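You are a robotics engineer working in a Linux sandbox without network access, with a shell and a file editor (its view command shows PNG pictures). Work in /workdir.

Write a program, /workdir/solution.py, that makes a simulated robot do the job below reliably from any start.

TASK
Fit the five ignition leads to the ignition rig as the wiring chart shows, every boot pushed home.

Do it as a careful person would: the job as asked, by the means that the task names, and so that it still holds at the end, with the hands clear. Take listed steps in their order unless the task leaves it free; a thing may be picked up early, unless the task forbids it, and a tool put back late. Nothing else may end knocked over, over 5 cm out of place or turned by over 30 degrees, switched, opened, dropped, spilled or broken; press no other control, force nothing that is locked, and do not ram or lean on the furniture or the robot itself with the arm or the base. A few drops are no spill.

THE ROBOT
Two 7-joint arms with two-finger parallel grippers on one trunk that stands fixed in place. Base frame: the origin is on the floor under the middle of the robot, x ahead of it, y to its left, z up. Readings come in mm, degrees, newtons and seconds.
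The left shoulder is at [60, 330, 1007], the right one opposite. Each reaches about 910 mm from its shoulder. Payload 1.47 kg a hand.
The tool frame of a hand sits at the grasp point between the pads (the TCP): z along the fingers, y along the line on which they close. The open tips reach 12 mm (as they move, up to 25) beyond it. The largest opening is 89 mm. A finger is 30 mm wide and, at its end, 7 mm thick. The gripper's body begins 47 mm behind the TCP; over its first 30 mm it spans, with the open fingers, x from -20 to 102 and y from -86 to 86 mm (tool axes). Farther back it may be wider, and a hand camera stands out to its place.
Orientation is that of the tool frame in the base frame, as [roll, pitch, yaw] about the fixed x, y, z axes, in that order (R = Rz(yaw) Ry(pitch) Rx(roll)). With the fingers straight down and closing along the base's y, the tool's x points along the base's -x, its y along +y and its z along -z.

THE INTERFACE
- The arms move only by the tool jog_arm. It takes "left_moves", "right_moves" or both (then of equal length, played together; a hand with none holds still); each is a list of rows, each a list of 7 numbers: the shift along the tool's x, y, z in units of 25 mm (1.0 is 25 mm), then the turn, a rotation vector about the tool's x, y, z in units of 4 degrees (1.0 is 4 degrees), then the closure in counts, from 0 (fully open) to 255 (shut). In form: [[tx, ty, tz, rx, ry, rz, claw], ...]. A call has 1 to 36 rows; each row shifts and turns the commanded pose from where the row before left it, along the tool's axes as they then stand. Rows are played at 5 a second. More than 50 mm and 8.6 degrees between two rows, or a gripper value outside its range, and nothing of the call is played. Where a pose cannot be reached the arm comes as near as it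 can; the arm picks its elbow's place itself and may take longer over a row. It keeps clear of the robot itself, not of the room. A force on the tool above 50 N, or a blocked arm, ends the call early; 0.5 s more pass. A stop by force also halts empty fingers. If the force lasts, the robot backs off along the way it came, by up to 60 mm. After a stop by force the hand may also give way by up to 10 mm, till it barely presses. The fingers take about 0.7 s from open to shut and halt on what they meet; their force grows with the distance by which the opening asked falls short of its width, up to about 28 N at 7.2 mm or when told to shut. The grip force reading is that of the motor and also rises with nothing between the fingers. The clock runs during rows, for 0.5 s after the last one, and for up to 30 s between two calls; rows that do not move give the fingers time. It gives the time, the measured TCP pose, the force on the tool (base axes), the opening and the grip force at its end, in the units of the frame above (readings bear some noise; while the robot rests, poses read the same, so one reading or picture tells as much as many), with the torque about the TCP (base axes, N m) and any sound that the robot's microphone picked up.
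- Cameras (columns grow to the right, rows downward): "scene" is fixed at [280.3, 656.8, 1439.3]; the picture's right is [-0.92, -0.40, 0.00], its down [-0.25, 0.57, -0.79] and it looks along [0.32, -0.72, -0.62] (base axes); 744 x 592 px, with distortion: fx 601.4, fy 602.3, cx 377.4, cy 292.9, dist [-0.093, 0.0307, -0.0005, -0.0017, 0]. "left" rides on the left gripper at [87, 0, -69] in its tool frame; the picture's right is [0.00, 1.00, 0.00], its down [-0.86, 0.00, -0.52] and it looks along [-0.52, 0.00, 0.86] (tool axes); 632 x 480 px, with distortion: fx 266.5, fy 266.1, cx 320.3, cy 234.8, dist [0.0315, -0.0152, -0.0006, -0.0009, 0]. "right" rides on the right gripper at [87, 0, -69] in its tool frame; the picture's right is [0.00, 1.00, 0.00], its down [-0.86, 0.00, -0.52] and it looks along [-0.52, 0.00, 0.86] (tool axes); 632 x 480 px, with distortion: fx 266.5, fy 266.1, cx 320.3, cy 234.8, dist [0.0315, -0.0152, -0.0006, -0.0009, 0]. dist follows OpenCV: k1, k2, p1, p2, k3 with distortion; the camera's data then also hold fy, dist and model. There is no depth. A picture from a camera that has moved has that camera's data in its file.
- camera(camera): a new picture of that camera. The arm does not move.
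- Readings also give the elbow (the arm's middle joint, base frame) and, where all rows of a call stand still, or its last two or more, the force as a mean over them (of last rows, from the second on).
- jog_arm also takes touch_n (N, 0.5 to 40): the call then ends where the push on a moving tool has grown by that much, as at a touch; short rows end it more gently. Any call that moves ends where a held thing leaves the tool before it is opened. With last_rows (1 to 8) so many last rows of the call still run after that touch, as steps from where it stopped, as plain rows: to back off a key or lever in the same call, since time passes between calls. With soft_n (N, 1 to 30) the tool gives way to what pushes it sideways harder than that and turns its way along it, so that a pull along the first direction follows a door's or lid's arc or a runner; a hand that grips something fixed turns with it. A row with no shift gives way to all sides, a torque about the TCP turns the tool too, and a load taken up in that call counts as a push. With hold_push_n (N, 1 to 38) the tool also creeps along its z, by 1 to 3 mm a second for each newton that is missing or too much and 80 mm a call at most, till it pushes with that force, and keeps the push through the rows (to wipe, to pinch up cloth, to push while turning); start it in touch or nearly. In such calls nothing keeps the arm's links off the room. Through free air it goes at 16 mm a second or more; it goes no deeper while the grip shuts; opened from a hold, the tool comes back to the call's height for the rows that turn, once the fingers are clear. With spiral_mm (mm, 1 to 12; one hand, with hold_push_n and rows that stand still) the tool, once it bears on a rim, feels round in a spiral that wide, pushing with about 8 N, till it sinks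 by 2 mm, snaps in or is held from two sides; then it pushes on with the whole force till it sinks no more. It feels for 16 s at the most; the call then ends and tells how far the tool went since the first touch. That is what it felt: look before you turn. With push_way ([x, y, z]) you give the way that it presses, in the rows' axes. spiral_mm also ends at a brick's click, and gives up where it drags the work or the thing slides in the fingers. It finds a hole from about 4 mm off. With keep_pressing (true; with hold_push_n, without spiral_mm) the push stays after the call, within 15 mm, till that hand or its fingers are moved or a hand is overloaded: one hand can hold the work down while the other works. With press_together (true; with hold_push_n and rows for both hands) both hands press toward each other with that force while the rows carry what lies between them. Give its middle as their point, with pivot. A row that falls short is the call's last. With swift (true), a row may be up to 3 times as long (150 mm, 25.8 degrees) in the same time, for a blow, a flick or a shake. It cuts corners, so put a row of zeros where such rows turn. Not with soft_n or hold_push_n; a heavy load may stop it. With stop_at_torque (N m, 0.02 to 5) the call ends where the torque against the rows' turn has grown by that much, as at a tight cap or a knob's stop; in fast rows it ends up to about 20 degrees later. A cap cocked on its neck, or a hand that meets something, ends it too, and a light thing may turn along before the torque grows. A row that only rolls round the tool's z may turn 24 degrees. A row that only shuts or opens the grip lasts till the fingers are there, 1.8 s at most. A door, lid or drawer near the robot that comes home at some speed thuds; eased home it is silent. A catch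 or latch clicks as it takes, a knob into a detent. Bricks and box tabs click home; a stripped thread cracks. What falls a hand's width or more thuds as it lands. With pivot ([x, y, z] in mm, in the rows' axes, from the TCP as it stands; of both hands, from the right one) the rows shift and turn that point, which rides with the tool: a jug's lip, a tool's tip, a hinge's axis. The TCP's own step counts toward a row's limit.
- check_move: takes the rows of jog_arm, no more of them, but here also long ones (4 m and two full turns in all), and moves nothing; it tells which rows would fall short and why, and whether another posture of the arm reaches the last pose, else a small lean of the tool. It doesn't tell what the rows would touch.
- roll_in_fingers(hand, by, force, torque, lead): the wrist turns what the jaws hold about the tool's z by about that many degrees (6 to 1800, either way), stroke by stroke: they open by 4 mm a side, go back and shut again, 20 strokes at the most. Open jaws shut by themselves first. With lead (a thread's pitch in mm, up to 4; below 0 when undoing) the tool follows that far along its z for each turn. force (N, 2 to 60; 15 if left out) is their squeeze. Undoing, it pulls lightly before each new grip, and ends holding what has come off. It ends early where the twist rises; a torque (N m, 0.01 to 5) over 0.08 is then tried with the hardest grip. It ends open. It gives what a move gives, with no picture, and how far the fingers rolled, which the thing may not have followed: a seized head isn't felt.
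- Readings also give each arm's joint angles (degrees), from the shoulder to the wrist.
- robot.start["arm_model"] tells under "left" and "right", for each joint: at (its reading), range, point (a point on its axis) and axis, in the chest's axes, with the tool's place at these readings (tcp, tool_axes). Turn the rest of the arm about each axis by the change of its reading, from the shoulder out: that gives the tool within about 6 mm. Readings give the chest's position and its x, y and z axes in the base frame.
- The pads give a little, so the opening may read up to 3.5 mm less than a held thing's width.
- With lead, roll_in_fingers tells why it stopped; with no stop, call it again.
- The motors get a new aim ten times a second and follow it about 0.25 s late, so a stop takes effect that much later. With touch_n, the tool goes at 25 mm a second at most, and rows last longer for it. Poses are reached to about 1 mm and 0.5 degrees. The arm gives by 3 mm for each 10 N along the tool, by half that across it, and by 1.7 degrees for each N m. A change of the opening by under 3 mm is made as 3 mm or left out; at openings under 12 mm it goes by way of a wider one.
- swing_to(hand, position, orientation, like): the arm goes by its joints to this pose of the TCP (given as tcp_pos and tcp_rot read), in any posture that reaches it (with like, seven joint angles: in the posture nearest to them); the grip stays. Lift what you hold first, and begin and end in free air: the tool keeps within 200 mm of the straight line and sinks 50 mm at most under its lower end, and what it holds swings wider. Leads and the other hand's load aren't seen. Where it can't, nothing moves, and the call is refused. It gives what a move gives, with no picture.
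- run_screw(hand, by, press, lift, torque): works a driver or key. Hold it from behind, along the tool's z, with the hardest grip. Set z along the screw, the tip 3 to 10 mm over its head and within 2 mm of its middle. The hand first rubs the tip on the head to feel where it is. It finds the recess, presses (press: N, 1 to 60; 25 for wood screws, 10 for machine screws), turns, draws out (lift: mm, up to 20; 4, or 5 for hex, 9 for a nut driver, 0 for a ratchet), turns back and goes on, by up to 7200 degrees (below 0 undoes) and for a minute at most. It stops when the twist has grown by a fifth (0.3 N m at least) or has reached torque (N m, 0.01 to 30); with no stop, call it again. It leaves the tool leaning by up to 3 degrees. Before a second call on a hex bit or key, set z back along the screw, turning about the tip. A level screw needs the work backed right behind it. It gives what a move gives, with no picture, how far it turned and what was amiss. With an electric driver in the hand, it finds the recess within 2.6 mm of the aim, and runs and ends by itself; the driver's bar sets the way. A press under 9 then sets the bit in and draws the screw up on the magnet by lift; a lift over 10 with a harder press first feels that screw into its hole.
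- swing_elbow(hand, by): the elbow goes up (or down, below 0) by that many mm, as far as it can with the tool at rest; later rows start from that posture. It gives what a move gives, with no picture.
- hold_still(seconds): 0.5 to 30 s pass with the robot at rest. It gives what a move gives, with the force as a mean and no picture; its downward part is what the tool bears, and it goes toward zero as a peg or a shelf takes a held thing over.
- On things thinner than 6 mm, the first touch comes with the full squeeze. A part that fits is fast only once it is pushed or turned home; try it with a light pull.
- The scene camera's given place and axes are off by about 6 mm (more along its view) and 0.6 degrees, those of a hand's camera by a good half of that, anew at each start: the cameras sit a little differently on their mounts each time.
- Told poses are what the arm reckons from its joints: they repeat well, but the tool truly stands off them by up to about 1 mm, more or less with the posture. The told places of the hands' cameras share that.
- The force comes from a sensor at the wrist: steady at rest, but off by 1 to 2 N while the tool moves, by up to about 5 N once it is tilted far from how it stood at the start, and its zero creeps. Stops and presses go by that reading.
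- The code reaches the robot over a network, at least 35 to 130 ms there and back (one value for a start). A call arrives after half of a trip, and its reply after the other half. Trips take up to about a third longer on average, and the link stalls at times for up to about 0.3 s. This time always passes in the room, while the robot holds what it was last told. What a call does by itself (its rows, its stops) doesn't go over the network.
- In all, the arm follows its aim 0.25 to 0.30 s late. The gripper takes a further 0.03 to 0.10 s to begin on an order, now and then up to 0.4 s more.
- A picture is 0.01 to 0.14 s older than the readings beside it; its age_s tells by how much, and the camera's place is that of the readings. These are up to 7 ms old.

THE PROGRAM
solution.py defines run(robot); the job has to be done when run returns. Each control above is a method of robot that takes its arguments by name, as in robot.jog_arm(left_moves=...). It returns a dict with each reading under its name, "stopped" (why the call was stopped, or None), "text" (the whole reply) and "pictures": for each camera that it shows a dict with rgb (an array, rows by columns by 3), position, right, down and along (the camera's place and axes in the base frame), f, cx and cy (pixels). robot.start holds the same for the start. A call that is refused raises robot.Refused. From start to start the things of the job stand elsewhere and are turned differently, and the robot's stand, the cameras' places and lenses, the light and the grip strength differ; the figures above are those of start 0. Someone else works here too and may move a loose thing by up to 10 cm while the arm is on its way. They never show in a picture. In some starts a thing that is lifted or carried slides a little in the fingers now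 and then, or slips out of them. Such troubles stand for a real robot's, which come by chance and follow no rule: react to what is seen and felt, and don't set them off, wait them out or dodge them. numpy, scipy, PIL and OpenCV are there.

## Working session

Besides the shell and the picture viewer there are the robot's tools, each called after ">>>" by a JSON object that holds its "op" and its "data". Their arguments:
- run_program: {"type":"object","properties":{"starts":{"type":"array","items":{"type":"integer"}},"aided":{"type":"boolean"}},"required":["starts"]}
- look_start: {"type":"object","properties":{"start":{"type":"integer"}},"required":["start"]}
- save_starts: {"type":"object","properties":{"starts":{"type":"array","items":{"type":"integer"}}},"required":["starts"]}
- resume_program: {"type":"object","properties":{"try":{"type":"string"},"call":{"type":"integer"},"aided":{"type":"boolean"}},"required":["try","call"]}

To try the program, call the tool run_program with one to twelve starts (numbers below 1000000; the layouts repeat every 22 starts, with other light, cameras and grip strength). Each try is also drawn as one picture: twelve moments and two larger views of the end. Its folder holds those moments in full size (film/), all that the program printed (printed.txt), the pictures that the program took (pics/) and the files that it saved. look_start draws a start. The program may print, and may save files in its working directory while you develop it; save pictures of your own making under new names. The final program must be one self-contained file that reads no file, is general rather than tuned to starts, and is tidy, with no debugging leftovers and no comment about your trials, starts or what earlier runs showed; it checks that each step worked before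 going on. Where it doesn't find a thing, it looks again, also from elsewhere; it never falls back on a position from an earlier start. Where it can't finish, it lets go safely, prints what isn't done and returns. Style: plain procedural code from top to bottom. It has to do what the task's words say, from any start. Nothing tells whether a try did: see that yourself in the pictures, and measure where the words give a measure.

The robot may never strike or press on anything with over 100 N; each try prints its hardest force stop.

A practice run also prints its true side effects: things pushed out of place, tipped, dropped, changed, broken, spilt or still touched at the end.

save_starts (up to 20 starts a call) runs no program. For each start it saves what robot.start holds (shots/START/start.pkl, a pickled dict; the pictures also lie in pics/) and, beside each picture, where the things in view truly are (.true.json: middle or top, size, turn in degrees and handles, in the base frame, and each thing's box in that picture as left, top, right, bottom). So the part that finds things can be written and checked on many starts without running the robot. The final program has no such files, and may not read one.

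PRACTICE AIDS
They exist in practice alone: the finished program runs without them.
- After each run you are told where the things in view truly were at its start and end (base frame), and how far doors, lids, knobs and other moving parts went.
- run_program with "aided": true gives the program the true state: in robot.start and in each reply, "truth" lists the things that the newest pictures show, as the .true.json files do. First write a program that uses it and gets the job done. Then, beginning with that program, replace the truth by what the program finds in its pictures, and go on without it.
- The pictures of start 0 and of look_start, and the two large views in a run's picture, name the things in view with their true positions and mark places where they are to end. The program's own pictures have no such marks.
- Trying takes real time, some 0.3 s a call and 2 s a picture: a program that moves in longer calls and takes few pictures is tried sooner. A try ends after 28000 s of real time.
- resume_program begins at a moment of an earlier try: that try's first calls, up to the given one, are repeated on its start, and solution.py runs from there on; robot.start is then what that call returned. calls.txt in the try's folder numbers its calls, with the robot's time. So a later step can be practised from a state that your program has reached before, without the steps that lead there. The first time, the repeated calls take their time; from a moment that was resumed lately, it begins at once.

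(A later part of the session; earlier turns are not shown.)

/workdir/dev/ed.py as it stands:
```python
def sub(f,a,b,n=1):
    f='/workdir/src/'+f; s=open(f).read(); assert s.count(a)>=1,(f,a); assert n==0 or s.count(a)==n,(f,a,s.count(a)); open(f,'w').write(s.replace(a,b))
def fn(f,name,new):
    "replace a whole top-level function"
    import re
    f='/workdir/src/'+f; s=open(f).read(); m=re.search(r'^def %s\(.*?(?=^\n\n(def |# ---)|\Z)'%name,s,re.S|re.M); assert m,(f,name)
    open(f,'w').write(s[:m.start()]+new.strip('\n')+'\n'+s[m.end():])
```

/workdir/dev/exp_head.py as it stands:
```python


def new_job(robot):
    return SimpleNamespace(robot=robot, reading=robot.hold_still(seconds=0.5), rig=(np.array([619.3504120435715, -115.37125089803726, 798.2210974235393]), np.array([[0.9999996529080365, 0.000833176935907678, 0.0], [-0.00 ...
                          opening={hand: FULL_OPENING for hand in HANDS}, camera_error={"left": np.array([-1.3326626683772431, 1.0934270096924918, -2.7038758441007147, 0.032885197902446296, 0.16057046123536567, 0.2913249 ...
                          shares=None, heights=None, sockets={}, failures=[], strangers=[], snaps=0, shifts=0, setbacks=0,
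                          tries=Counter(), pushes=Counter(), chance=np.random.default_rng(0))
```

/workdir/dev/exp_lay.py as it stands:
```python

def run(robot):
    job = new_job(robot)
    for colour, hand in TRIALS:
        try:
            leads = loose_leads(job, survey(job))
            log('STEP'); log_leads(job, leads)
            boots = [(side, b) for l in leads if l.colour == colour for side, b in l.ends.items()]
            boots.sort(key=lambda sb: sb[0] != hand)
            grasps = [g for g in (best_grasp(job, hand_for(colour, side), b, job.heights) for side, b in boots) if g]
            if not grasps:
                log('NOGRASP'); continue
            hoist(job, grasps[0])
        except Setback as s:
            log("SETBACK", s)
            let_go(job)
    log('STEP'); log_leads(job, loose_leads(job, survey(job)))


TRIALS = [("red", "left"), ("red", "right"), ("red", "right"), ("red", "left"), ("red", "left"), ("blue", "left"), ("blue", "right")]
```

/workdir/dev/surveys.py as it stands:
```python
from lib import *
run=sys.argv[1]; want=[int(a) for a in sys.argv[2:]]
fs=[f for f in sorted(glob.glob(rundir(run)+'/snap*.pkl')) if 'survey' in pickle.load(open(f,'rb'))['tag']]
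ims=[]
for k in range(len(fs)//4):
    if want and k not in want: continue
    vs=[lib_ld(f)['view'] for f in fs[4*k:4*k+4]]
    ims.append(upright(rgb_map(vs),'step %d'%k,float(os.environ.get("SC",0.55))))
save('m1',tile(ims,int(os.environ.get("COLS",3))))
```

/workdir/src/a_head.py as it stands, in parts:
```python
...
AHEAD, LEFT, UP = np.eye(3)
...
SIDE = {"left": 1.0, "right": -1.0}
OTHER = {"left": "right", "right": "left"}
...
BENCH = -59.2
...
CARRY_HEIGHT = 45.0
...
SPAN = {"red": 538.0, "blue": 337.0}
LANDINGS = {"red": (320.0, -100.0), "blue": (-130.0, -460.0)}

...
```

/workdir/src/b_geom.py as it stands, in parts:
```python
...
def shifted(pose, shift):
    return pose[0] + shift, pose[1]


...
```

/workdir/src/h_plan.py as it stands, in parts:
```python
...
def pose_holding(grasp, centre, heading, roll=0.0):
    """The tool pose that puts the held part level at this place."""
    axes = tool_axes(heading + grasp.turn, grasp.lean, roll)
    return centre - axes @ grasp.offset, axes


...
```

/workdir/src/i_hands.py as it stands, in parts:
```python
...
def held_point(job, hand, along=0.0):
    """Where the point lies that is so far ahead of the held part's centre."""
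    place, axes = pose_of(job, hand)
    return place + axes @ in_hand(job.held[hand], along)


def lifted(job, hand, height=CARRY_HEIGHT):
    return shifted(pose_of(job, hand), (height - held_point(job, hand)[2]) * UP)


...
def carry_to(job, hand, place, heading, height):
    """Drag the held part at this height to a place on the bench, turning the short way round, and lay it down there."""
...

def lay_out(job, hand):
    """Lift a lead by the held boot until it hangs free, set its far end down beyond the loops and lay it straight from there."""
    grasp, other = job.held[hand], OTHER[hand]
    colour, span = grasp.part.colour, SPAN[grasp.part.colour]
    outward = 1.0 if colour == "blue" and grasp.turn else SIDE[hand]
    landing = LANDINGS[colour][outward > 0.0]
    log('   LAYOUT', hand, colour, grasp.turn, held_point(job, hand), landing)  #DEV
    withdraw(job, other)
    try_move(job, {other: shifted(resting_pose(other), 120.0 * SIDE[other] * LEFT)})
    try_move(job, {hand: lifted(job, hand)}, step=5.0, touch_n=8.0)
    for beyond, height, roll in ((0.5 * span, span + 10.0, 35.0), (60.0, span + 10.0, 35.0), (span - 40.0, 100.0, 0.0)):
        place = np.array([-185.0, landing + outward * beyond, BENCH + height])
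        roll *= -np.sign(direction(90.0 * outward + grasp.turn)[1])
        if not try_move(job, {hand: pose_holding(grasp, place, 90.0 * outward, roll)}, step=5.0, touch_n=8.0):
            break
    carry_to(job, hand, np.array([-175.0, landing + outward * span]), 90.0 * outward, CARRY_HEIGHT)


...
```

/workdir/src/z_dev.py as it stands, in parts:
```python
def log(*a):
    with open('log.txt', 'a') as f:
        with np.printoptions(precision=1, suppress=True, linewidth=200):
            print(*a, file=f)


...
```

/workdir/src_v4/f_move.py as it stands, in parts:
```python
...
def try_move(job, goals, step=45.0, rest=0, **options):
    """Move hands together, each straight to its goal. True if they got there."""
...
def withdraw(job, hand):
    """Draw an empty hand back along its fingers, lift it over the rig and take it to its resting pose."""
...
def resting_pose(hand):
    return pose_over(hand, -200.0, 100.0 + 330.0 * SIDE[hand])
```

```bash
cd /workdir && grep -E "LAYOUT|LEAD|SETBACK|NOGRASP|lay_out|carry_to" runs/026_start106/log.txt | cut -c1-190; cd dev && SC=0.6 COLS=2 python surveys.py 026_start106
```

```text
   LEAD red bur 0.0 ('l', [-192.0, 482.0], 84) ('r', [-240.0, -56.0], -90)
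   LEAD blue bur 0.0 ('l', [-42.0, -170.0], 96) ('r', [-164.0, -454.0], -120)
   LAYOUT left red 0.0 [-192.1  480.4  -49.2] -100.0
  #19 537.6 lay_out R [-124.4 -240.9  191.1] [-8.  -8.   0.1] F [ 0.3  0.  -0.4] w 88.4 J [   9   -1  -13  113    0   76 -176]  ['right hand out of reach, approached as far as the arm can: r
  #20 542.5 lay_out L [-193.6  468.9   63.6] [82.4  0.4 -0.2] F [-0.8  0.3 -0.1] w 11.2 J [ -11  -10    8  147    2   43 -102]  
  #21 550.3 lay_out L [-194.1  368.5  206.9] [ 84.5   0.  -11.2] F [-0.6  0.5  0.2] w 11.2 J [ -4 -30  14 141   7  57 -90]  
  #22 558.2 lay_out L [-193.7  267.7  352.2] [ 87.6  -0.2 -23. ] F [-0.5  0.6  0.6] w 11.2 J [ -3 -33  24 122   7  67 -74]  
  #23 566.0 lay_out L [-194.7  165.   498. ] [ 90.   -0.4 -34.3] F [-0.5  0.2  0. ] w 11.2 J [-11 -23  43  90  -2  78 -57]  
  #24 567.0 lay_out L [-194.7  161.1  503.6] [ 89.9  -0.4 -34.9] F [-0.4  0.1  0.2] w 11.2 J [-12 -22  44  88  -3  78 -57]  
  #25 575.0 lay_out L [-194.8   -9.1  504. ] [ 89.9   0.4 -34.9] F [-1.  -0.2  0.4] w 11.2 J [ 42  31  59  36 -68 110 -29]  
  #26 576.2 lay_out L [-195.2  -19.6  502.8] [ 89.9   0.4 -34.9] F [-0.7  0.3  0.4] w 11.2 J [ 53  36  54  23 -74 113 -33]  ['left hand out of reach, approached as far as the arm can: row 3 
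  #27 584.1 carry_to L [-193.   -18.5  327.3] [ 90.1   0.2 -34.9] F [-0.6 -0.2  0.5] w 11.2 J [ 10  15  61  89 -48  75 -11]  
  #28 591.9 carry_to L [-191.7  -19.3  148.5] [ 90.    0.2 -35. ] F [-0.9  0.3  0.9] w 11.2 J [ 13  23  55 108 -63  59   8]  
  #29 596.4 carry_to L [-191.4  -18.6   57.2] [ 90.1   0.2 -34.9] F [-0.3  0.2  0.7] w 11.2 J [ 18  32  48 111 -74  54  19]  
  #30 604.2 carry_to L [-184.   155.3   58.6] [ 90.1  -0.  -20.5] F [-0.8  0.4  0.2] w 11.2 J [-20   6  60 138 -40  29 -17]  
  #31 612.1 carry_to L [-176.8  331.2   61.6] [89.9  0.2 -5.8] F [-0.6 -0.  -0.1] w 11.2 J [-26 -10  44 146   8  36 -79]  
  #32 615.5 carry_to L [-174.3  396.9   61.7] [90.1  0.2 -0.1] F [-0.3 -0.   0.2] w 11.2 J [-30  -8  37 143   6  43 -87]  
  #33 619.9 carry_to L [-174.7  427.4  -13. ] [90.1  0.2 -0.1] F [-0.5  0.2  0.5] w 11.2 J [-32   6  34 146  -7  29 -82]  
   LEAD red bur 0.0 ('l', [-176.0, 438.0], 90) ('r', [-184.0, -100.0], -84)
   LEAD blue bur 0.0 ('l', [-42.0, -170.0], 96) ('r', [-164.0, -454.0], -126)
   LAYOUT right red 0.0 [-186.1  -98.   -50.2] 320.0
  #56 661.5 lay_out L [-123.1  561.4  190.4] [ 8.  -7.9 -0.1] F [-0.3  0.3  0.1] w 88.8 J [  87  -31  -87  108  -29   84 -163]  
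  #57 666.5 lay_out R [-187.2  -87.9   62.8] [-84.7   0.4  -0.1] F [ 0.2  0.1 -1. ] w 14.8 J [ 22  -5  -3 142  -1  44 -76]  
  #58 674.5 lay_out R [-191.2  -34.5  227.7] [-86.9   0.1  13. ] F [ 0.5  0.2 -1. ] w 14.8 J [ 26 -22   2 133  -6  58 -62]  
  #59 682.3 lay_out R [-193.9   22.5  394.5] [-88.7   0.2  26.3] F [ 0.4  0.  -1. ] w 14.8 J [ 26 -23  11 110 -12  71 -52]  
  #60 687.7 lay_out R [-196.4   60.1  503.9] [-90.2  -0.   34.8] F [ 0.4  0.1 -1.2] w 14.8 J [ 25 -16  19  88 -19  81 -47]  
  #61 695.6 lay_out R [-196.3  233.   503.1] [-90.2  -0.   35.3] F [ 0.6  0.2 -1. ] w 14.8 J [ 46  22  33  44 -47 101 -30]  
  #62 697.2 lay_out R [-196.7  254.3  503.2] [-90.1  -0.1  35.3] F [ 0.5  0.1 -0.9] w 14.8 J [ 60  36  27  20 -54 109 -36]  ['right hand out of reach, approached as far as the arm can: row 5
  #63 705.0 carry_to R [-198.3  254.1  328. ] [-90.2  -0.   35.2] F [ 0.3  0.2 -0.6] w 14.8 J [ 41   9  25  90 -38  70 -15]  
  #64 712.9 carry_to R [-200.8  254.5  150.5] [-90.2  -0.1  35.2] F [ 0.4  0.1 -0.4] w 14.8 J [ 41  15  22 110 -50  50   4]  
  #65 717.3 carry_to R [-202.   255.    59.2] [-90.2  -0.1  35.2] F [ 0.4  0.2 -0.2] w 14.8 J [ 44  24  19 112 -61  44  16]  
  #66 725.1 carry_to R [-191.5   83.7   61.6] [-89.9  -0.4  21.2] F [-0.7  5.1 -1.9] w 14.8 J [ 24   2  18 139 -34  26 -20]  
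  #67 726.6 carry_to R [-193.5   80.1   60.9] [-89.2  -0.3  20. ] F [-1.2  7.7 -2.4] w 14.8 J [ 24   2  18 139 -31  26 -24] row 5 (right hand): the force on the tool changed by as much as wa
   LEAD red bur 0.0 ('r', [-188.0, 72.0], -84)
   LEAD blue bur 0.0 ('l', [-42.0, -170.0], 96) ('r', [-164.0, -454.0], -126)
NOGRASP
   LEAD red bur 0.0 ('r', [-188.0, 72.0], -84)
   LEAD blue bur 0.0 ('l', [-42.0, -170.0], 96) ('r', [-164.0, -454.0], -120)
NOGRASP
   LEAD red bur 0.0 ('r', [-188.0, 72.0], -78)
   LEAD blue bur 0.0 ('l', [-42.0, -170.0], 96) ('r', [-166.0, -454.0], -126)
NOGRASP
   LEAD red bur 0.0 ('r', [-188.0, 72.0], -78)
   LEAD blue bur 0.0 ('l', [-42.0, -170.0], 96) ('r', [-164.0, -454.0], -120)
   LAYOUT right blue 180.0 [ -45.9 -168.3  -46.8] -460.0
  #125 834.3 lay_out L [-124.2  561.5  190.8] [ 8.1 -7.9  0.2] F [-0.6  0.3 -0.1] w 88.8 J [  92  -52  -78  106  -46   96 -150]  
  #126 839.1 lay_out R [ -52.3 -182.7   65.9] [-78.4  -8.8  20.8] F [ 0.2 -0.2 -1. ] w 14.8 J [   7    7   -5  134   32   24 -129]  
  #127 847.0 lay_out R [-135.1 -249.9  201.6] [-84.9  -3.9  28.8] F [ 0.6  0.1 -1.1] w 14.8 J [  -2  -28   -6  148   13   33 -113]  
  #128 853.2 lay_out R [-199.4 -301.3  307.9] [-90.1   0.2  34.8] F [ 0.5  0.  -1.2] w 14.8 J [ -10  -48   -6  146    6   48 -108]  
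  #129 858.6 lay_out R [-199.8 -410.3  307.4] [-90.1   0.1  35.2] F [ 0.5  0.2 -1.1] w 14.8 J [ -10  -39  -21  139    5   47 -123]  
  #130 866.5 lay_out R [-192.1 -287.8  183.4] [-90.   -0.2  17.2] F [ 0.1 -0.2 -0.7] w 14.8 J [  -8  -32   -5  149    2   46 -104]  
  #131 873.9 lay_out R [-184.1 -175.    66.6] [-89.9   0.    0.2] F [ 0.2 -0.1 -0.7] w 14.8 J [ -2  -9   8 145   2  44 -85]  
  #132 874.8 carry_to R [-184.3 -174.6   69.7] [-90.   -0.    0.3] F [ 0.1 -0.1 -0.8] w 14.8 J [ -2  -9   8 145   2  44 -85]  
  #133 876.6 carry_to R [-175.3 -160.    70. ] [-90.   -0.1  -0.2] F [ 0.2 -0.1 -0.7] w 14.8 J [ -1  -7   9 142   2  45 -83]  
  #134 881.1 carry_to R [-174.9 -133.7   -7.1] [-90.   -0.    0.2] F [ 0.2 -0.1 -0.7] w 14.8 J [  1   5  11 145  -2  30 -77]  
   LEAD red bur 0.0 ('r', [-188.0, 72.0], -78)
   LEAD blue bur 0.0 ('l', [-178.0, -128.0], 96) ('r', [-260.0, -442.0], -108)
   LAYOUT right blue 0.0 [-258.6 -437.7  -50.2] -130.0
  #162 940.1 lay_out L [-123.3  560.8  189.5] [ 8.1 -8.  -0.4] F [-0.6  0.2  0. ] w 88.8 J [  92  -50  -79  106  -45   95 -151]  
  #163 945.2 lay_out R [-255.2 -428.    62.7] [-110.4    0.1    0.1] F [ 0.5  0.1 -0.8] w 15.6 J [ -18  -10  -18  146   -4   43 -101]  
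  #164 953.0 lay_out R [-218.8 -342.9  209.7] [-98.1  -0.2  21.3] F [ 0.5  0.  -0.8] w 15.6 J [ -11  -39  -11  151   -3   47 -101]  
  #165 958.2 lay_out R [-195.  -288.7  302.8] [-90.1  -0.5  34.9] F [ 0.7  0.  -0.7] w 15.6 J [  -5  -48   -8  147    2   46 -103]  
  #166 963.7 lay_out R [-195.2 -179.1  301.5] [-89.7   0.2  34.7] F [ 0.7 -0.3 -0.7] w 15.6 J [ -3 -50   8 148   5  46 -88]  
  #167 971.5 lay_out R [-189.8 -300.6  177.9] [-90.    0.   17.3] F [ 0.3  0.  -0.8] w 15.6 J [  -7  -31   -8  149    0   45 -104]  
  #168 979.1 lay_out R [-185.3 -417.4   58.2] [-90.    0.   -0.1] F [ 0.4  0.2 -0.7] w 15.6 J [ -10    1  -18  136    0   43 -119]  
  #169 980.0 carry_to R [-184.6 -417.7   62.2] [-90.    0.1  -0.1] F [ 0.5  0.1 -0.8] w 15.6 J [ -10    1  -18  135    0   44 -119]  
  #170 981.8 carry_to R [-175.7 -429.    61.8] [-90.    0.1  -0.1] F [ 0.3  0.1 -0.6] w 15.6 J [ -11    3  -19  132    1   45 -120]  
  #171 986.3 carry_to R [-175.1 -456.7  -14.7] [-90.1   0.1   0.3] F [ 0.4  0.4 -0.6] w 15.6 J [ -14   16  -17  132    9   33 -129]  
   LEAD red bur 0.0 ('r', [-188.0, 72.0], -84)
   LEAD blue bur 0.0 ('l', [-210.0, -148.0], 120) ('r', [-174.0, -474.0], -90)
```

View /workdir/v/m1.png

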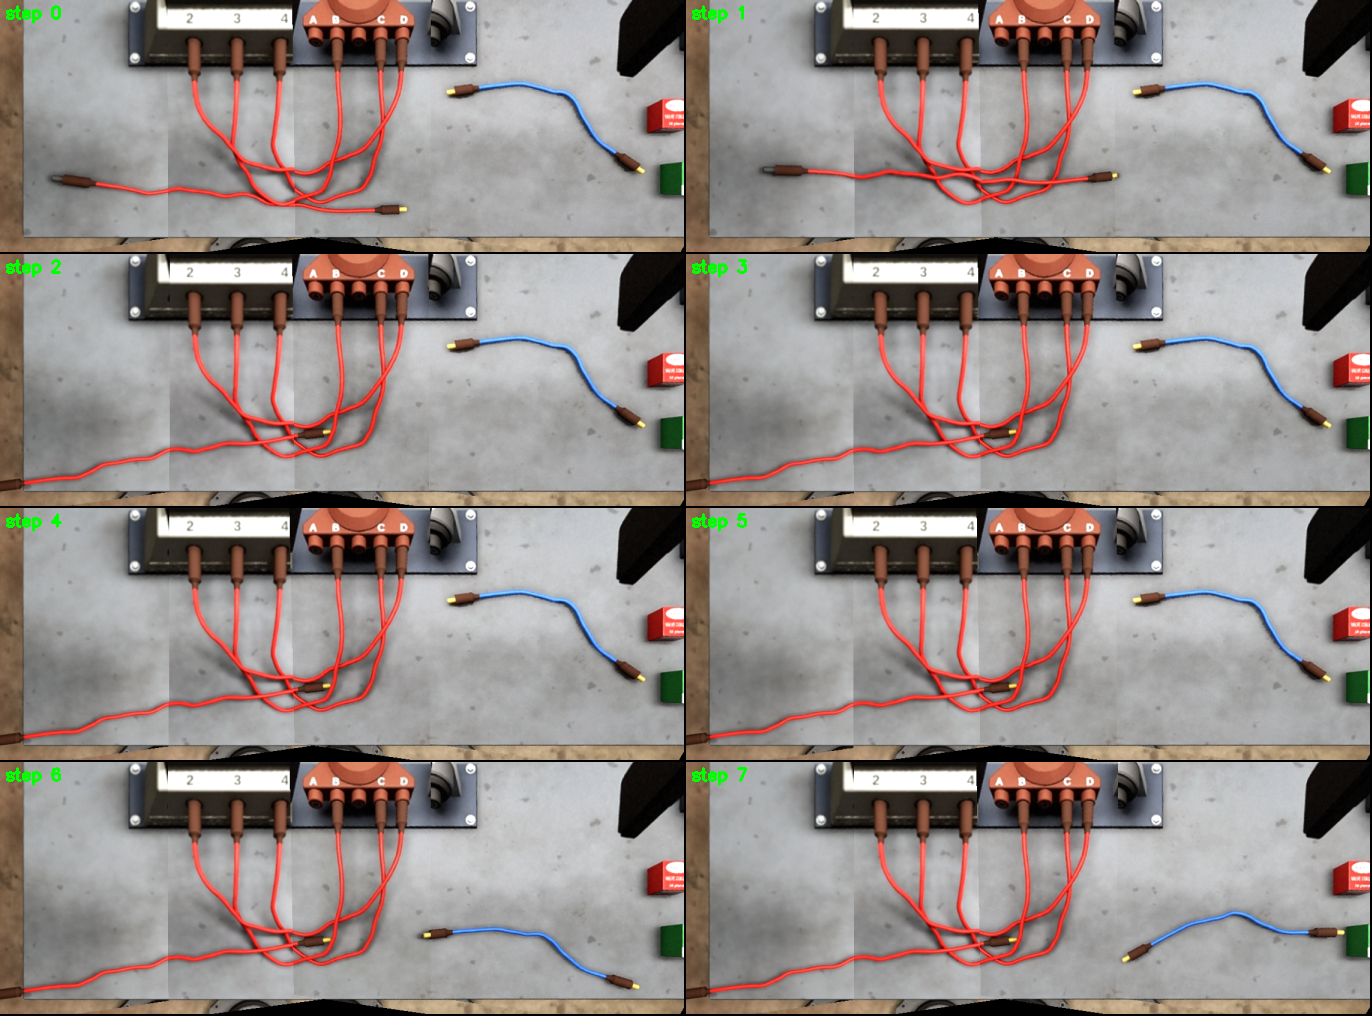

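```bash
cd /workdir/dev && python - <<'E'
from ed import *
fn('i_hands.py','lay_out','''def lay_out(job, hand):
    """Lift a lead by the held boot until it hangs free, set its far end down beyond the loops and lay it straight from there."""
    grasp, other = job.held[hand], OTHER[hand]
    colour, span = grasp.part.colour, SPAN[grasp.part.colour]
    outward = 1.0 if colour == "blue" and grasp.turn else SIDE[hand]
    landing = LANDINGS[colour][outward > 0.0]
    log('   LAYOUT', hand, colour, grasp.turn, held_point(job, hand), landing)  #DEV
    withdraw(job, other)
    try_move(job, {other: shifted(resting_pose(other), 70.0 * SIDE[other] * LEFT)})
    try_move(job, {hand: lifted(job, hand)}, step=5.0, touch_n=8.0)
    for beyond, height, roll in ((0.5 * span, span + 10.0, 40.0), (75.0, span, 40.0), (span - 40.0, 100.0, 0.0)):
        place = np.array([-185.0, landing + outward * beyond, BENCH + height])
        try_move(job, {hand: pose_holding(grasp, place, 90.0 * outward, -roll * SIDE[hand])}, step=5.0, touch_n=8.0)
        if job.reading["stopped"]:
            break
    carry_to(job, hand, np.array([-175.0, landing + outward * span]), 90.0 * outward, CARRY_HEIGHT)
''')
sub('a_head.py','LANDINGS = {"red": (320.0, -100.0), "blue": (-130.0, -460.0)}','LANDINGS = {"red": (310.0, -85.0), "blue": (-115.0, -455.0)}')
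E
sed -i 's/^TRIALS.*/TRIALS = [("red", "right"), ("red", "left"), ("red", "right"), ("red", "right"), ("red", "left"), ("red", "left"), ("red", "right")]/' exp_lay.py
cat exp_head.py exp_lay.py > exp.py; cd .. && ./build.sh dev dev/exp.py
```

```text
1568 solution.py
```

>>> {"op": "resume_program", "data": {"try": "020_start106", "call": 284, "aided": true}}

```text
start 106: the program ran to its end; ended at 1353 s after 269 calls; force stops 0; side effects: none; picture: runs/027_start106/film.png
truly, at the start (base frame, mm): plug lead middle [404.0, 91.0, 744.0]; long boot middle [428.0, 364.0, 748.0], turned -8.0 degrees; short boot middle [386.0, -172.0, 747.0], turned -4.0 degrees; plug lead middle [470.0, -114.0, 749.0]; long boot middle [380.0, 145.0, 748.0], turned -155.0 degrees; short boot middle [533.0, -370.0, 748.0], turned 3.0 degrees; plug lead middle [445.0, -20.0, 744.0]; long boot middle [448.0, 254.0, 748.0], turned 4.0 degrees; short boot middle [440.0, -282.0, 747.0], turned 5.0 degrees; plug lead middle [525.0, 10.0, 746.0]; long boot middle [502.0, 282.0, 748.0], turned 0.0 degrees; short boot middle [599.0, -240.0, 748.0], turned 13.0 degrees; coil lead middle [557.0, -69.0, 744.0]; short boot middle [535.0, 98.0, 747.0], turned 7.0 degrees; short boot middle [576.0, -236.0, 748.0], turned 8.0 degrees
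truly, at the end (base frame, mm): plug lead middle [418.0, -81.0, 754.0]; long boot middle [397.0, 191.0, 749.0], turned -2.0 degrees; short boot middle [445.0, -343.0, 747.0], turned 4.0 degrees; plug lead middle [489.0, -14.0, 781.0]; long boot middle [607.0, 150.0, 798.0], turned 92.0 degrees; short boot middle [610.0, -175.0, 798.0], turned -88.0 degrees; plug lead middle [469.0, -1.0, 772.0]; long boot middle [607.0, 90.0, 798.0], turned -88.0 degrees; short boot middle [610.0, -85.0, 798.0], turned 94.0 degrees; plug lead middle [471.0, -60.0, 768.0]; long boot middle [606.0, 30.0, 798.0], turned -88.0 degrees; short boot middle [610.0, -145.0, 798.0], turned 94.0 degrees; coil lead middle [553.0, -438.0, 745.0]; short boot middle [454.0, -564.0, 751.0], turned 45.0 degrees; short boot middle [575.0, -285.0, 750.0], turned 18.0 degrees; box of valve collets middle [530.0, -620.0, 756.0], turned -90.0 degrees
```

```bash
cd /workdir && grep -E "LAYOUT|LEAD red|SETBACK|NOGRASP|reach|force" runs/027_start106/log.txt | cut -c1-190; cd dev && SC=0.6 COLS=2 python surveys.py 027_start106
```

```text
   LEAD red bur 0.0 ('l', [-192.0, 480.0], 84) ('r', [-240.0, -56.0], -90)
   LAYOUT right red 0.0 [-240.1  -55.   -50.2] 310.0
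   LEAD red bur 0.0 ('l', [-234.0, 306.0], 96) ('r', [-176.0, -228.0], -84)
   LAYOUT left red 0.0 [-233.9  305.2  -49.2] -85.0
  #56 663.0 lay_out R [-124.8 -240.4  190.7] [-7.9 -8.2 -0.1] F [ 0.1  0.1 -0.5] w 88.8 J [   9   -1  -13  113    0   76 -176]  ['right hand out of reach, approached as far as the arm can: r
   LEAD red bur 0.0 ('l', [-174.0, 452.0], 84) ('r', [-218.0, -86.0], -90)
   LAYOUT right red 0.0 [-218.4  -84.1  -50.2] 310.0
  #106 850.7 lay_down R [-175.4 -218.7  -33. ] [-90.3   0.2  -0.1] F [ 0.3  0.2 -0.3] w 14.8 J [  7   8  -7 147   2  25 -92] row 6 (right hand): the force on the tool changed by as much as w
   LEAD red bur 0.0 ('l', [-232.0, 308.0], 96) ('r', [-176.0, -228.0], -84)
   LAYOUT right red 0.0 [-175.9 -228.3  -50.2] 310.0
   LEAD red bur 0.0 ('l', [-234.0, 306.0], 96) ('r', [-174.0, -228.0], -84)
   LAYOUT left red 0.0 [-233.6  306.2  -49.2] -85.0
   LEAD red bur 0.0 ('l', [-176.0, 452.0], 90) ('r', [-182.0, -84.0], -84)
   LAYOUT left red 0.0 [-176.1  451.8  -49.2] -85.0
   LEAD red bur 0.0 ('l', [-176.0, 454.0], 90) ('r', [-188.0, -86.0], -84)
   LAYOUT right red 0.0 [-191.   -83.4  -48.2] 310.0
  #254 1331.5 lay_down R [-174.2 -218.1  -31.6] [-89.6  -0.    0.1] F [ 0.7  0.4 -0.7] w 14.8 J [ 15   8 -15 147   5  25 -95] row 6 (right hand): the force on the tool changed by as much as 
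   LEAD red bur 0.0 ('l', [-222.0, 306.0], 90) ('r', [-174.0, -228.0], -84)
```

View /workdir/v/m1.png

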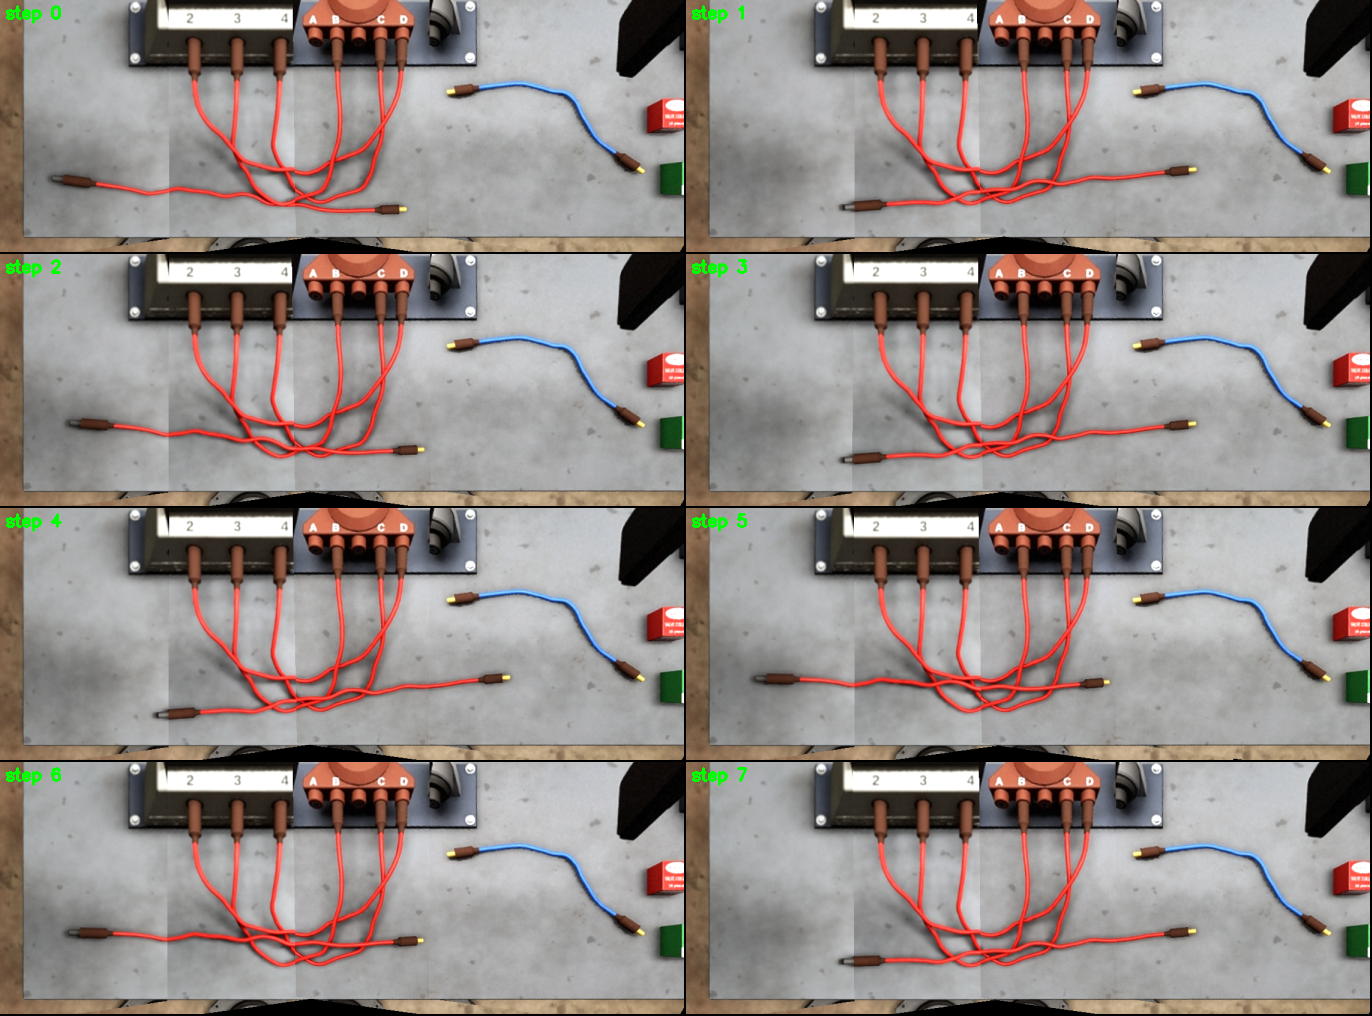

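```bash
cd /workdir && grep -m1 -E "out of reach" runs/027_start106/log.txt | cut -c130-420; cd dev && python - <<'E'
from ed import *
sub('i_hands.py','place = np.array([-185.0, landing','place = np.array([-165.0, landing')
E
cd .. && rm -rf src_v5 && cp -r src src_v5 && ./build.sh dev
```

```text
'right hand out of reach, approached as far as the arm can: row 1 (row 1: joint 7 at its end (1 is at the shoulder); short by 10.0 mm and 0.0 degrees)']
1540 solution.py
```

>>> {"op": "run_program", "data": {"starts": [110,111,112,113,114,115]}}

```text
start 110: the program ran to its end; ended at 809 s after 458 calls; force stops 0; side effects: none; picture: runs/028_start110/film.png
truly, at the start (base frame, mm): plug lead middle [474.0, -155.0, 744.0]; long boot middle [478.0, 119.0, 748.0], turned -2.0 degrees; short boot middle [464.0, -419.0, 747.0], turned -1.0 degrees; plug lead middle [520.0, -17.0, 744.0]; long boot middle [524.0, 257.0, 748.0], turned -1.0 degrees; short boot middle [511.0, -281.0, 747.0], turned -1.0 degrees; plug lead middle [602.0, 28.0, 744.0]; long boot middle [628.0, 301.0, 748.0], turned -6.0 degrees; short boot middle [571.0, -234.0, 747.0], turned -6.0 degrees; plug lead middle [687.0, -169.0, 744.0]; long boot middle [672.0, 104.0, 748.0], turned -4.0 degrees; short boot middle [726.0, -430.0, 747.0], turned 9.0 degrees; coil lead middle [681.0, -192.0, 746.0]; short boot middle [705.0, -25.0, 747.0], turned -9.0 degrees; short boot middle [646.0, -357.0, 747.0], turned 168.0 degrees
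truly, at the end (base frame, mm): plug lead middle [577.0, 24.0, 779.0]; long boot middle [706.0, 160.0, 798.0], turned -87.0 degrees; short boot middle [709.0, -105.0, 798.0], turned 93.0 degrees; plug lead middle [569.0, -51.0, 771.0]; long boot middle [707.0, 40.0, 798.0], turned -88.0 degrees; short boot middle [710.0, -135.0, 798.0], turned 92.0 degrees; plug lead middle [590.0, -63.0, 781.0]; long boot middle [707.0, 100.0, 798.0], turned -88.0 degrees; short boot middle [710.0, -225.0, 798.0], turned 91.0 degrees; plug lead middle [570.0, -111.0, 769.0]; long boot middle [706.0, -20.0, 798.0], turned -88.0 degrees; short boot middle [709.0, -196.0, 798.0], turned 94.0 degrees; coil lead middle [621.0, -236.0, 792.0]; short boot middle [710.0, -165.0, 798.0], turned -90.0 degrees; short boot middle [710.0, -305.0, 798.0], turned -92.0 degrees; box of valve collets middle [630.0, -670.0, 756.0], turned -90.0 degrees
Trying again, as the lead does not lie free.
All five leads are fitted.

start 111: the program ran to its end; ended at 767 s after 439 calls; force stops 0; side effects: none; picture: runs/028_start111/film.png
truly, at the start (base frame, mm): plug lead middle [424.0, 30.0, 744.0]; long boot middle [428.0, 304.0, 748.0], turned -2.0 degrees; short boot middle [413.0, -233.0, 747.0], turned -2.0 degrees; plug lead middle [477.0, -20.0, 744.0]; long boot middle [473.0, 254.0, 748.0], turned 0.0 degrees; short boot middle [476.0, -284.0, 747.0], turned 0.0 degrees; plug lead middle [519.0, 0.0, 744.0]; long boot middle [516.0, 274.0, 748.0], turned 0.0 degrees; short boot middle [516.0, -264.0, 747.0], turned 0.0 degrees; plug lead middle [597.0, -121.0, 744.0]; long boot middle [623.0, 152.0, 748.0], turned -7.0 degrees; short boot middle [570.0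, -383.0, 747.0], turned -5.0 degrees; coil lead middle [583.0, -197.0, 747.0]; short boot middle [490.0, -59.0, 753.0], turned 41.0 degrees; short boot middle [636.0, -355.0, 747.0], turned -167.0 degrees
truly, at the end (base frame, mm): plug lead middle [527.0, 74.0, 779.0]; long boot middle [656.0, 210.0, 798.0], turned -88.0 degrees; short boot middle [660.0, -55.0, 798.0], turned 93.0 degrees; plug lead middle [540.0, -14.0, 781.0]; long boot middle [657.0, 150.0, 798.0], turned -88.0 degrees; short boot middle [660.0, -175.0, 798.0], turned 91.0 degrees; plug lead middle [519.0, -1.0, 771.0]; long boot middle [657.0, 90.0, 798.0], turned -88.0 degrees; short boot middle [659.0, -85.0, 798.0], turned 92.0 degrees; plug lead middle [520.0, -60.0, 769.0]; long boot middle [657.0, 30.0, 798.0], turned -87.0 degrees; short boot middle [660.0, -146.0, 798.0], turned 94.0 degrees; coil lead middle [571.0, -185.0, 793.0]; short boot middle [660.0, -115.0, 798.0], turned -90.0 degrees; short boot middle [660.0, -255.0, 798.0], turned -90.0 degrees; box of valve collets middle [580.0, -620.0, 756.0], turned -90.0 degrees
All five leads are fitted.

start 112: the program ran to its end; ended at 875 s after 494 calls; force stops 0; side effects: none; picture: runs/028_start112/film.png
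truly, at the start (base frame, mm): plug lead middle [321.0, 38.0, 744.0]; long boot middle [321.0, 312.0, 748.0], turned -1.0 degrees; short boot middle [315.0, -225.0, 747.0], turned -1.0 degrees; plug lead middle [463.0, -100.0, 746.0]; long boot middle [441.0, 172.0, 749.0], turned 7.0 degrees; short boot middle [455.0, -363.0, 747.0], turned -1.0 degrees; plug lead middle [484.0, 85.0, 744.0]; long boot middle [517.0, 357.0, 748.0], turned -5.0 degrees; short boot middle [472.0, -177.0, 752.0], turned 16.0 degrees; plug lead middle [416.0, 0.0, 744.0]; long boot middle [403.0, 274.0, 748.0], turned 2.0 degrees; short boot middle [424.0, -263.0, 747.0], turned 4.0 degrees; coil lead middle [486.0, -104.0, 744.0]; short boot middle [497.0, 64.0, 747.0], turned -4.0 degrees; short boot middle [472.0, -272.0, 747.0], turned -4.0 degrees
truly, at the end (base frame, mm): plug lead middle [419.0, 1.0, 773.0]; long boot middle [557.0, 90.0, 798.0], turned -89.0 degrees; short boot middle [560.0, -85.0, 798.0], turned 91.0 degrees; plug lead middle [440.0, -14.0, 776.0]; long boot middle [556.0, 150.0, 798.0], turned -89.0 degrees; short boot middle [560.0, -175.0, 798.0], turned 93.0 degrees; plug lead middle [424.0, -48.0, 770.0]; long boot middle [557.0, 30.0, 798.0], turned -89.0 degrees; short boot middle [560.0, -146.0, 798.0], turned 93.0 degrees; plug lead middle [427.0, 75.0, 780.0]; long boot middle [556.0, 210.0, 798.0], turned -88.0 degrees; short boot middle [560.0, -55.0, 798.0], turned 93.0 degrees; coil lead middle [471.0, -186.0, 791.0]; short boot middle [559.0, -115.0, 798.0], turned -89.0 degrees; short boot middle [560.0, -255.0, 798.0], turned 91.0 degrees; box of valve collets middle [480.0, -620.0, 756.0], turned -90.0 degrees
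Trying again, as a boot is no longer where it was seen.
All five leads are fitted.

start 113: the program ran to its end; ended at 720 s after 422 calls; force stops 0; side effects: none; picture: runs/028_start113/film.png
truly, at the start (base frame, mm): plug lead middle [316.0, 24.0, 744.0]; long boot middle [319.0, 298.0, 748.0], turned -1.0 degrees; short boot middle [307.0, -239.0, 747.0], turned -1.0 degrees; plug lead middle [491.0, -82.0, 744.0]; long boot middle [502.0, 192.0, 748.0], turned -3.0 degrees; short boot middle [474.0, -345.0, 747.0], turned -3.0 degrees; plug lead middle [392.0, 32.0, 744.0]; long boot middle [413.0, 305.0, 748.0], turned -5.0 degrees; short boot middle [366.0, -231.0, 747.0], turned -5.0 degrees; plug lead middle [445.0, 28.0, 744.0]; long boot middle [460.0, 301.0, 748.0], turned -4.0 degrees; short boot middle [425.0, -235.0, 747.0], turned -4.0 degrees; coil lead middle [524.0, -132.0, 744.0]; short boot middle [525.0, 36.0, 747.0], turned -1.0 degrees; short boot middle [520.0, -301.0, 747.0], turned -1.0 degrees
truly, at the end (base frame, mm): plug lead middle [428.0, 124.0, 780.0]; long boot middle [557.0, 260.0, 798.0], turned -87.0 degrees; short boot middle [560.0, -5.0, 798.0], turned 93.0 degrees; plug lead middle [421.0, -7.0, 769.0]; long boot middle [556.0, 80.0, 798.0], turned -89.0 degrees; short boot middle [560.0, -95.0, 798.0], turned 95.0 degrees; plug lead middle [420.0, 50.0, 772.0]; long boot middle [557.0, 140.0, 798.0], turned -88.0 degrees; short boot middle [560.0, -35.0, 798.0], turned 91.0 degrees; plug lead middle [439.0, 37.0, 782.0]; long boot middle [557.0, 200.0, 798.0], turned -88.0 degrees; short boot middle [560.0, -125.0, 798.0], turned 91.0 degrees; coil lead middle [471.0, -136.0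, 792.0]; short boot middle [560.0, -65.0, 798.0], turned -88.0 degrees; short boot middle [560.0, -205.0, 798.0], turned 92.0 degrees; box of valve collets middle [480.0, -570.0, 756.0], turned -90.0 degrees
All five leads are fitted.

start 114: the program ran to its end; ended at 1342 s after 714 calls; force stops 0; side effects: none; picture: runs/028_start114/film.png
truly, at the start (base frame, mm): plug lead middle [338.0, 107.0, 744.0]; long boot middle [319.0, 381.0, 748.0], turned 3.0 degrees; short boot middle [351.0, -156.0, 747.0], turned 3.0 degrees; plug lead middle [448.0, -65.0, 744.0]; long boot middle [489.0, 206.0, 748.0], turned -9.0 degrees; short boot middle [388.0, -321.0, 747.0], turned -17.0 degrees; plug lead middle [403.0, 75.0, 744.0]; long boot middle [391.0, 348.0, 748.0], turned 2.0 degrees; short boot middle [410.0, -189.0, 747.0], turned 2.0 degrees; plug lead middle [455.0, 8.0, 747.0]; long boot middle [438.0, 279.0, 748.0], turned -2.0 degrees; short boot middle [541.0, -235.0, 749.0], turned 24.0 degrees; coil lead middle [527.0, -88.0, 744.0]; short boot middle [533.0, 80.0, 747.0], turned -3.0 degrees; short boot middle [518.0, -257.0, 748.0], turned -2.0 degrees
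truly, at the end (base frame, mm): plug lead middle [427.0, 125.0, 780.0]; long boot middle [556.0, 260.0, 798.0], turned -87.0 degrees; short boot middle [560.0, -5.0, 798.0], turned 93.0 degrees; plug lead middle [421.0, -9.0, 769.0]; long boot middle [557.0, 80.0, 798.0], turned -89.0 degrees; short boot middle [560.0, -96.0, 798.0], turned 94.0 degrees; plug lead middle [419.0, 50.0, 773.0]; long boot middle [556.0, 140.0, 798.0], turned -89.0 degrees; short boot middle [560.0, -35.0, 798.0], turned 91.0 degrees; plug lead middle [438.0, 35.0, 781.0]; long boot middle [557.0, 200.0, 798.0], turned -89.0 degrees; short boot middle [560.0, -125.0, 798.0], turned -94.0 degrees; coil lead middle [471.0, -136.0, 792.0]; short boot middle [560.0, -65.0, 798.0], turned -89.0 degrees; short boot middle [559.0, -205.0, 798.0], turned 93.0 degrees; box of valve collets middle [480.0, -570.0, 756.0], turned -90.0 degrees
Trying again, as the lead slipped out of the right hand.
Trying again, as socket C is out of reach with this grip.
Trying again, as two boots turned out not to belong to one lead.
All five leads are fitted.

start 115: the program ran to its end; ended at 1116 s after 594 calls; force stops 0; side effects: ignition lead a on the floor; ignition lead b on the floor; picture: runs/028_start115/film.png
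truly, at the start (base frame, mm): plug lead middle [333.0, 61.0, 744.0]; long boot middle [331.0, 335.0, 748.0], turned 0.0 degrees; short boot middle [328.0, -202.0, 747.0], turned 0.0 degrees; plug lead middle [474.0, 204.0, 745.0]; long boot middle [411.0, 471.0, 748.0], turned 13.0 degrees; short boot middle [523.0, -55.0, 754.0], turned 10.0 degrees; plug lead middle [522.0, 5.0, 744.0]; long boot middle [486.0, 277.0, 748.0], turned 8.0 degrees; short boot middle [554.0, -256.0, 747.0], turned 9.0 degrees; plug lead middle [436.0, 101.0, 744.0]; long boot middle [454.0, 374.0, 749.0], turned -10.0 degrees; short boot middle [420.0, -162.0, 747.0], turned -3.0 degrees; coil lead middle [507.0, -70.0, 747.0]; short boot middle [554.0, 92.0, 748.0], turned 169.0 degrees; short boot middle [483.0, -236.0, 747.0], turned -5.0 degrees
truly, at the end (base frame, mm): plug lead middle [420.0, 37.0, 771.0]; long boot middle [556.0, 130.0, 798.0], turned -89.0 degrees; short boot middle [560.0, -45.0, 798.0], turned 91.0 degrees; plug lead middle [231.0, 279.0, 5.0]; short boot middle [322.0, 490.0, 8.0], turned 1.0 degrees; plug lead middle [442.0, 87.0, 775.0]; long boot middle [557.0, 250.0, 798.0], turned -88.0 degrees; short boot middle [560.0, -75.0, 798.0], turned 93.0 degrees; plug lead middle [420.0, 100.0, 771.0]; long boot middle [557.0, 190.0, 798.0], turned -89.0 degrees; short boot middle [560.0, 15.0, 798.0], turned 93.0 degrees; coil lead middle [334.0, -175.0, 748.0]; short boot middle [334.0, -6.0, 747.0], turned -175.0 degrees; short boot middle [322.0, -343.0, 747.0], turned -9.0 degrees; box of valve collets middle [480.0, -520.0, 756.0], turned -90.0 degrees; box of hose clips middle [380.0, -550.0, 760.0], turned -90.0 degrees
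Trying again, as no red lead can be taken.
Trying again, as no red lead can be taken.
Trying again, as no red lead can be taken.
Trying again, as no red lead can be taken.
Trying again, as no red lead can be taken.
Trying again, as no red lead can be taken.
Trying again, as no red lead can be taken.
Trying again, as no red lead can be taken.
Trying again, as no red lead can be taken.
Trying again, as no red lead can be taken.
Trying again, as no red lead can be taken.
Trying again, as no red lead can be taken.
Giving up: too many tries have failed.
Not done: no boot is surely home in 1, A, middle, coil.
```

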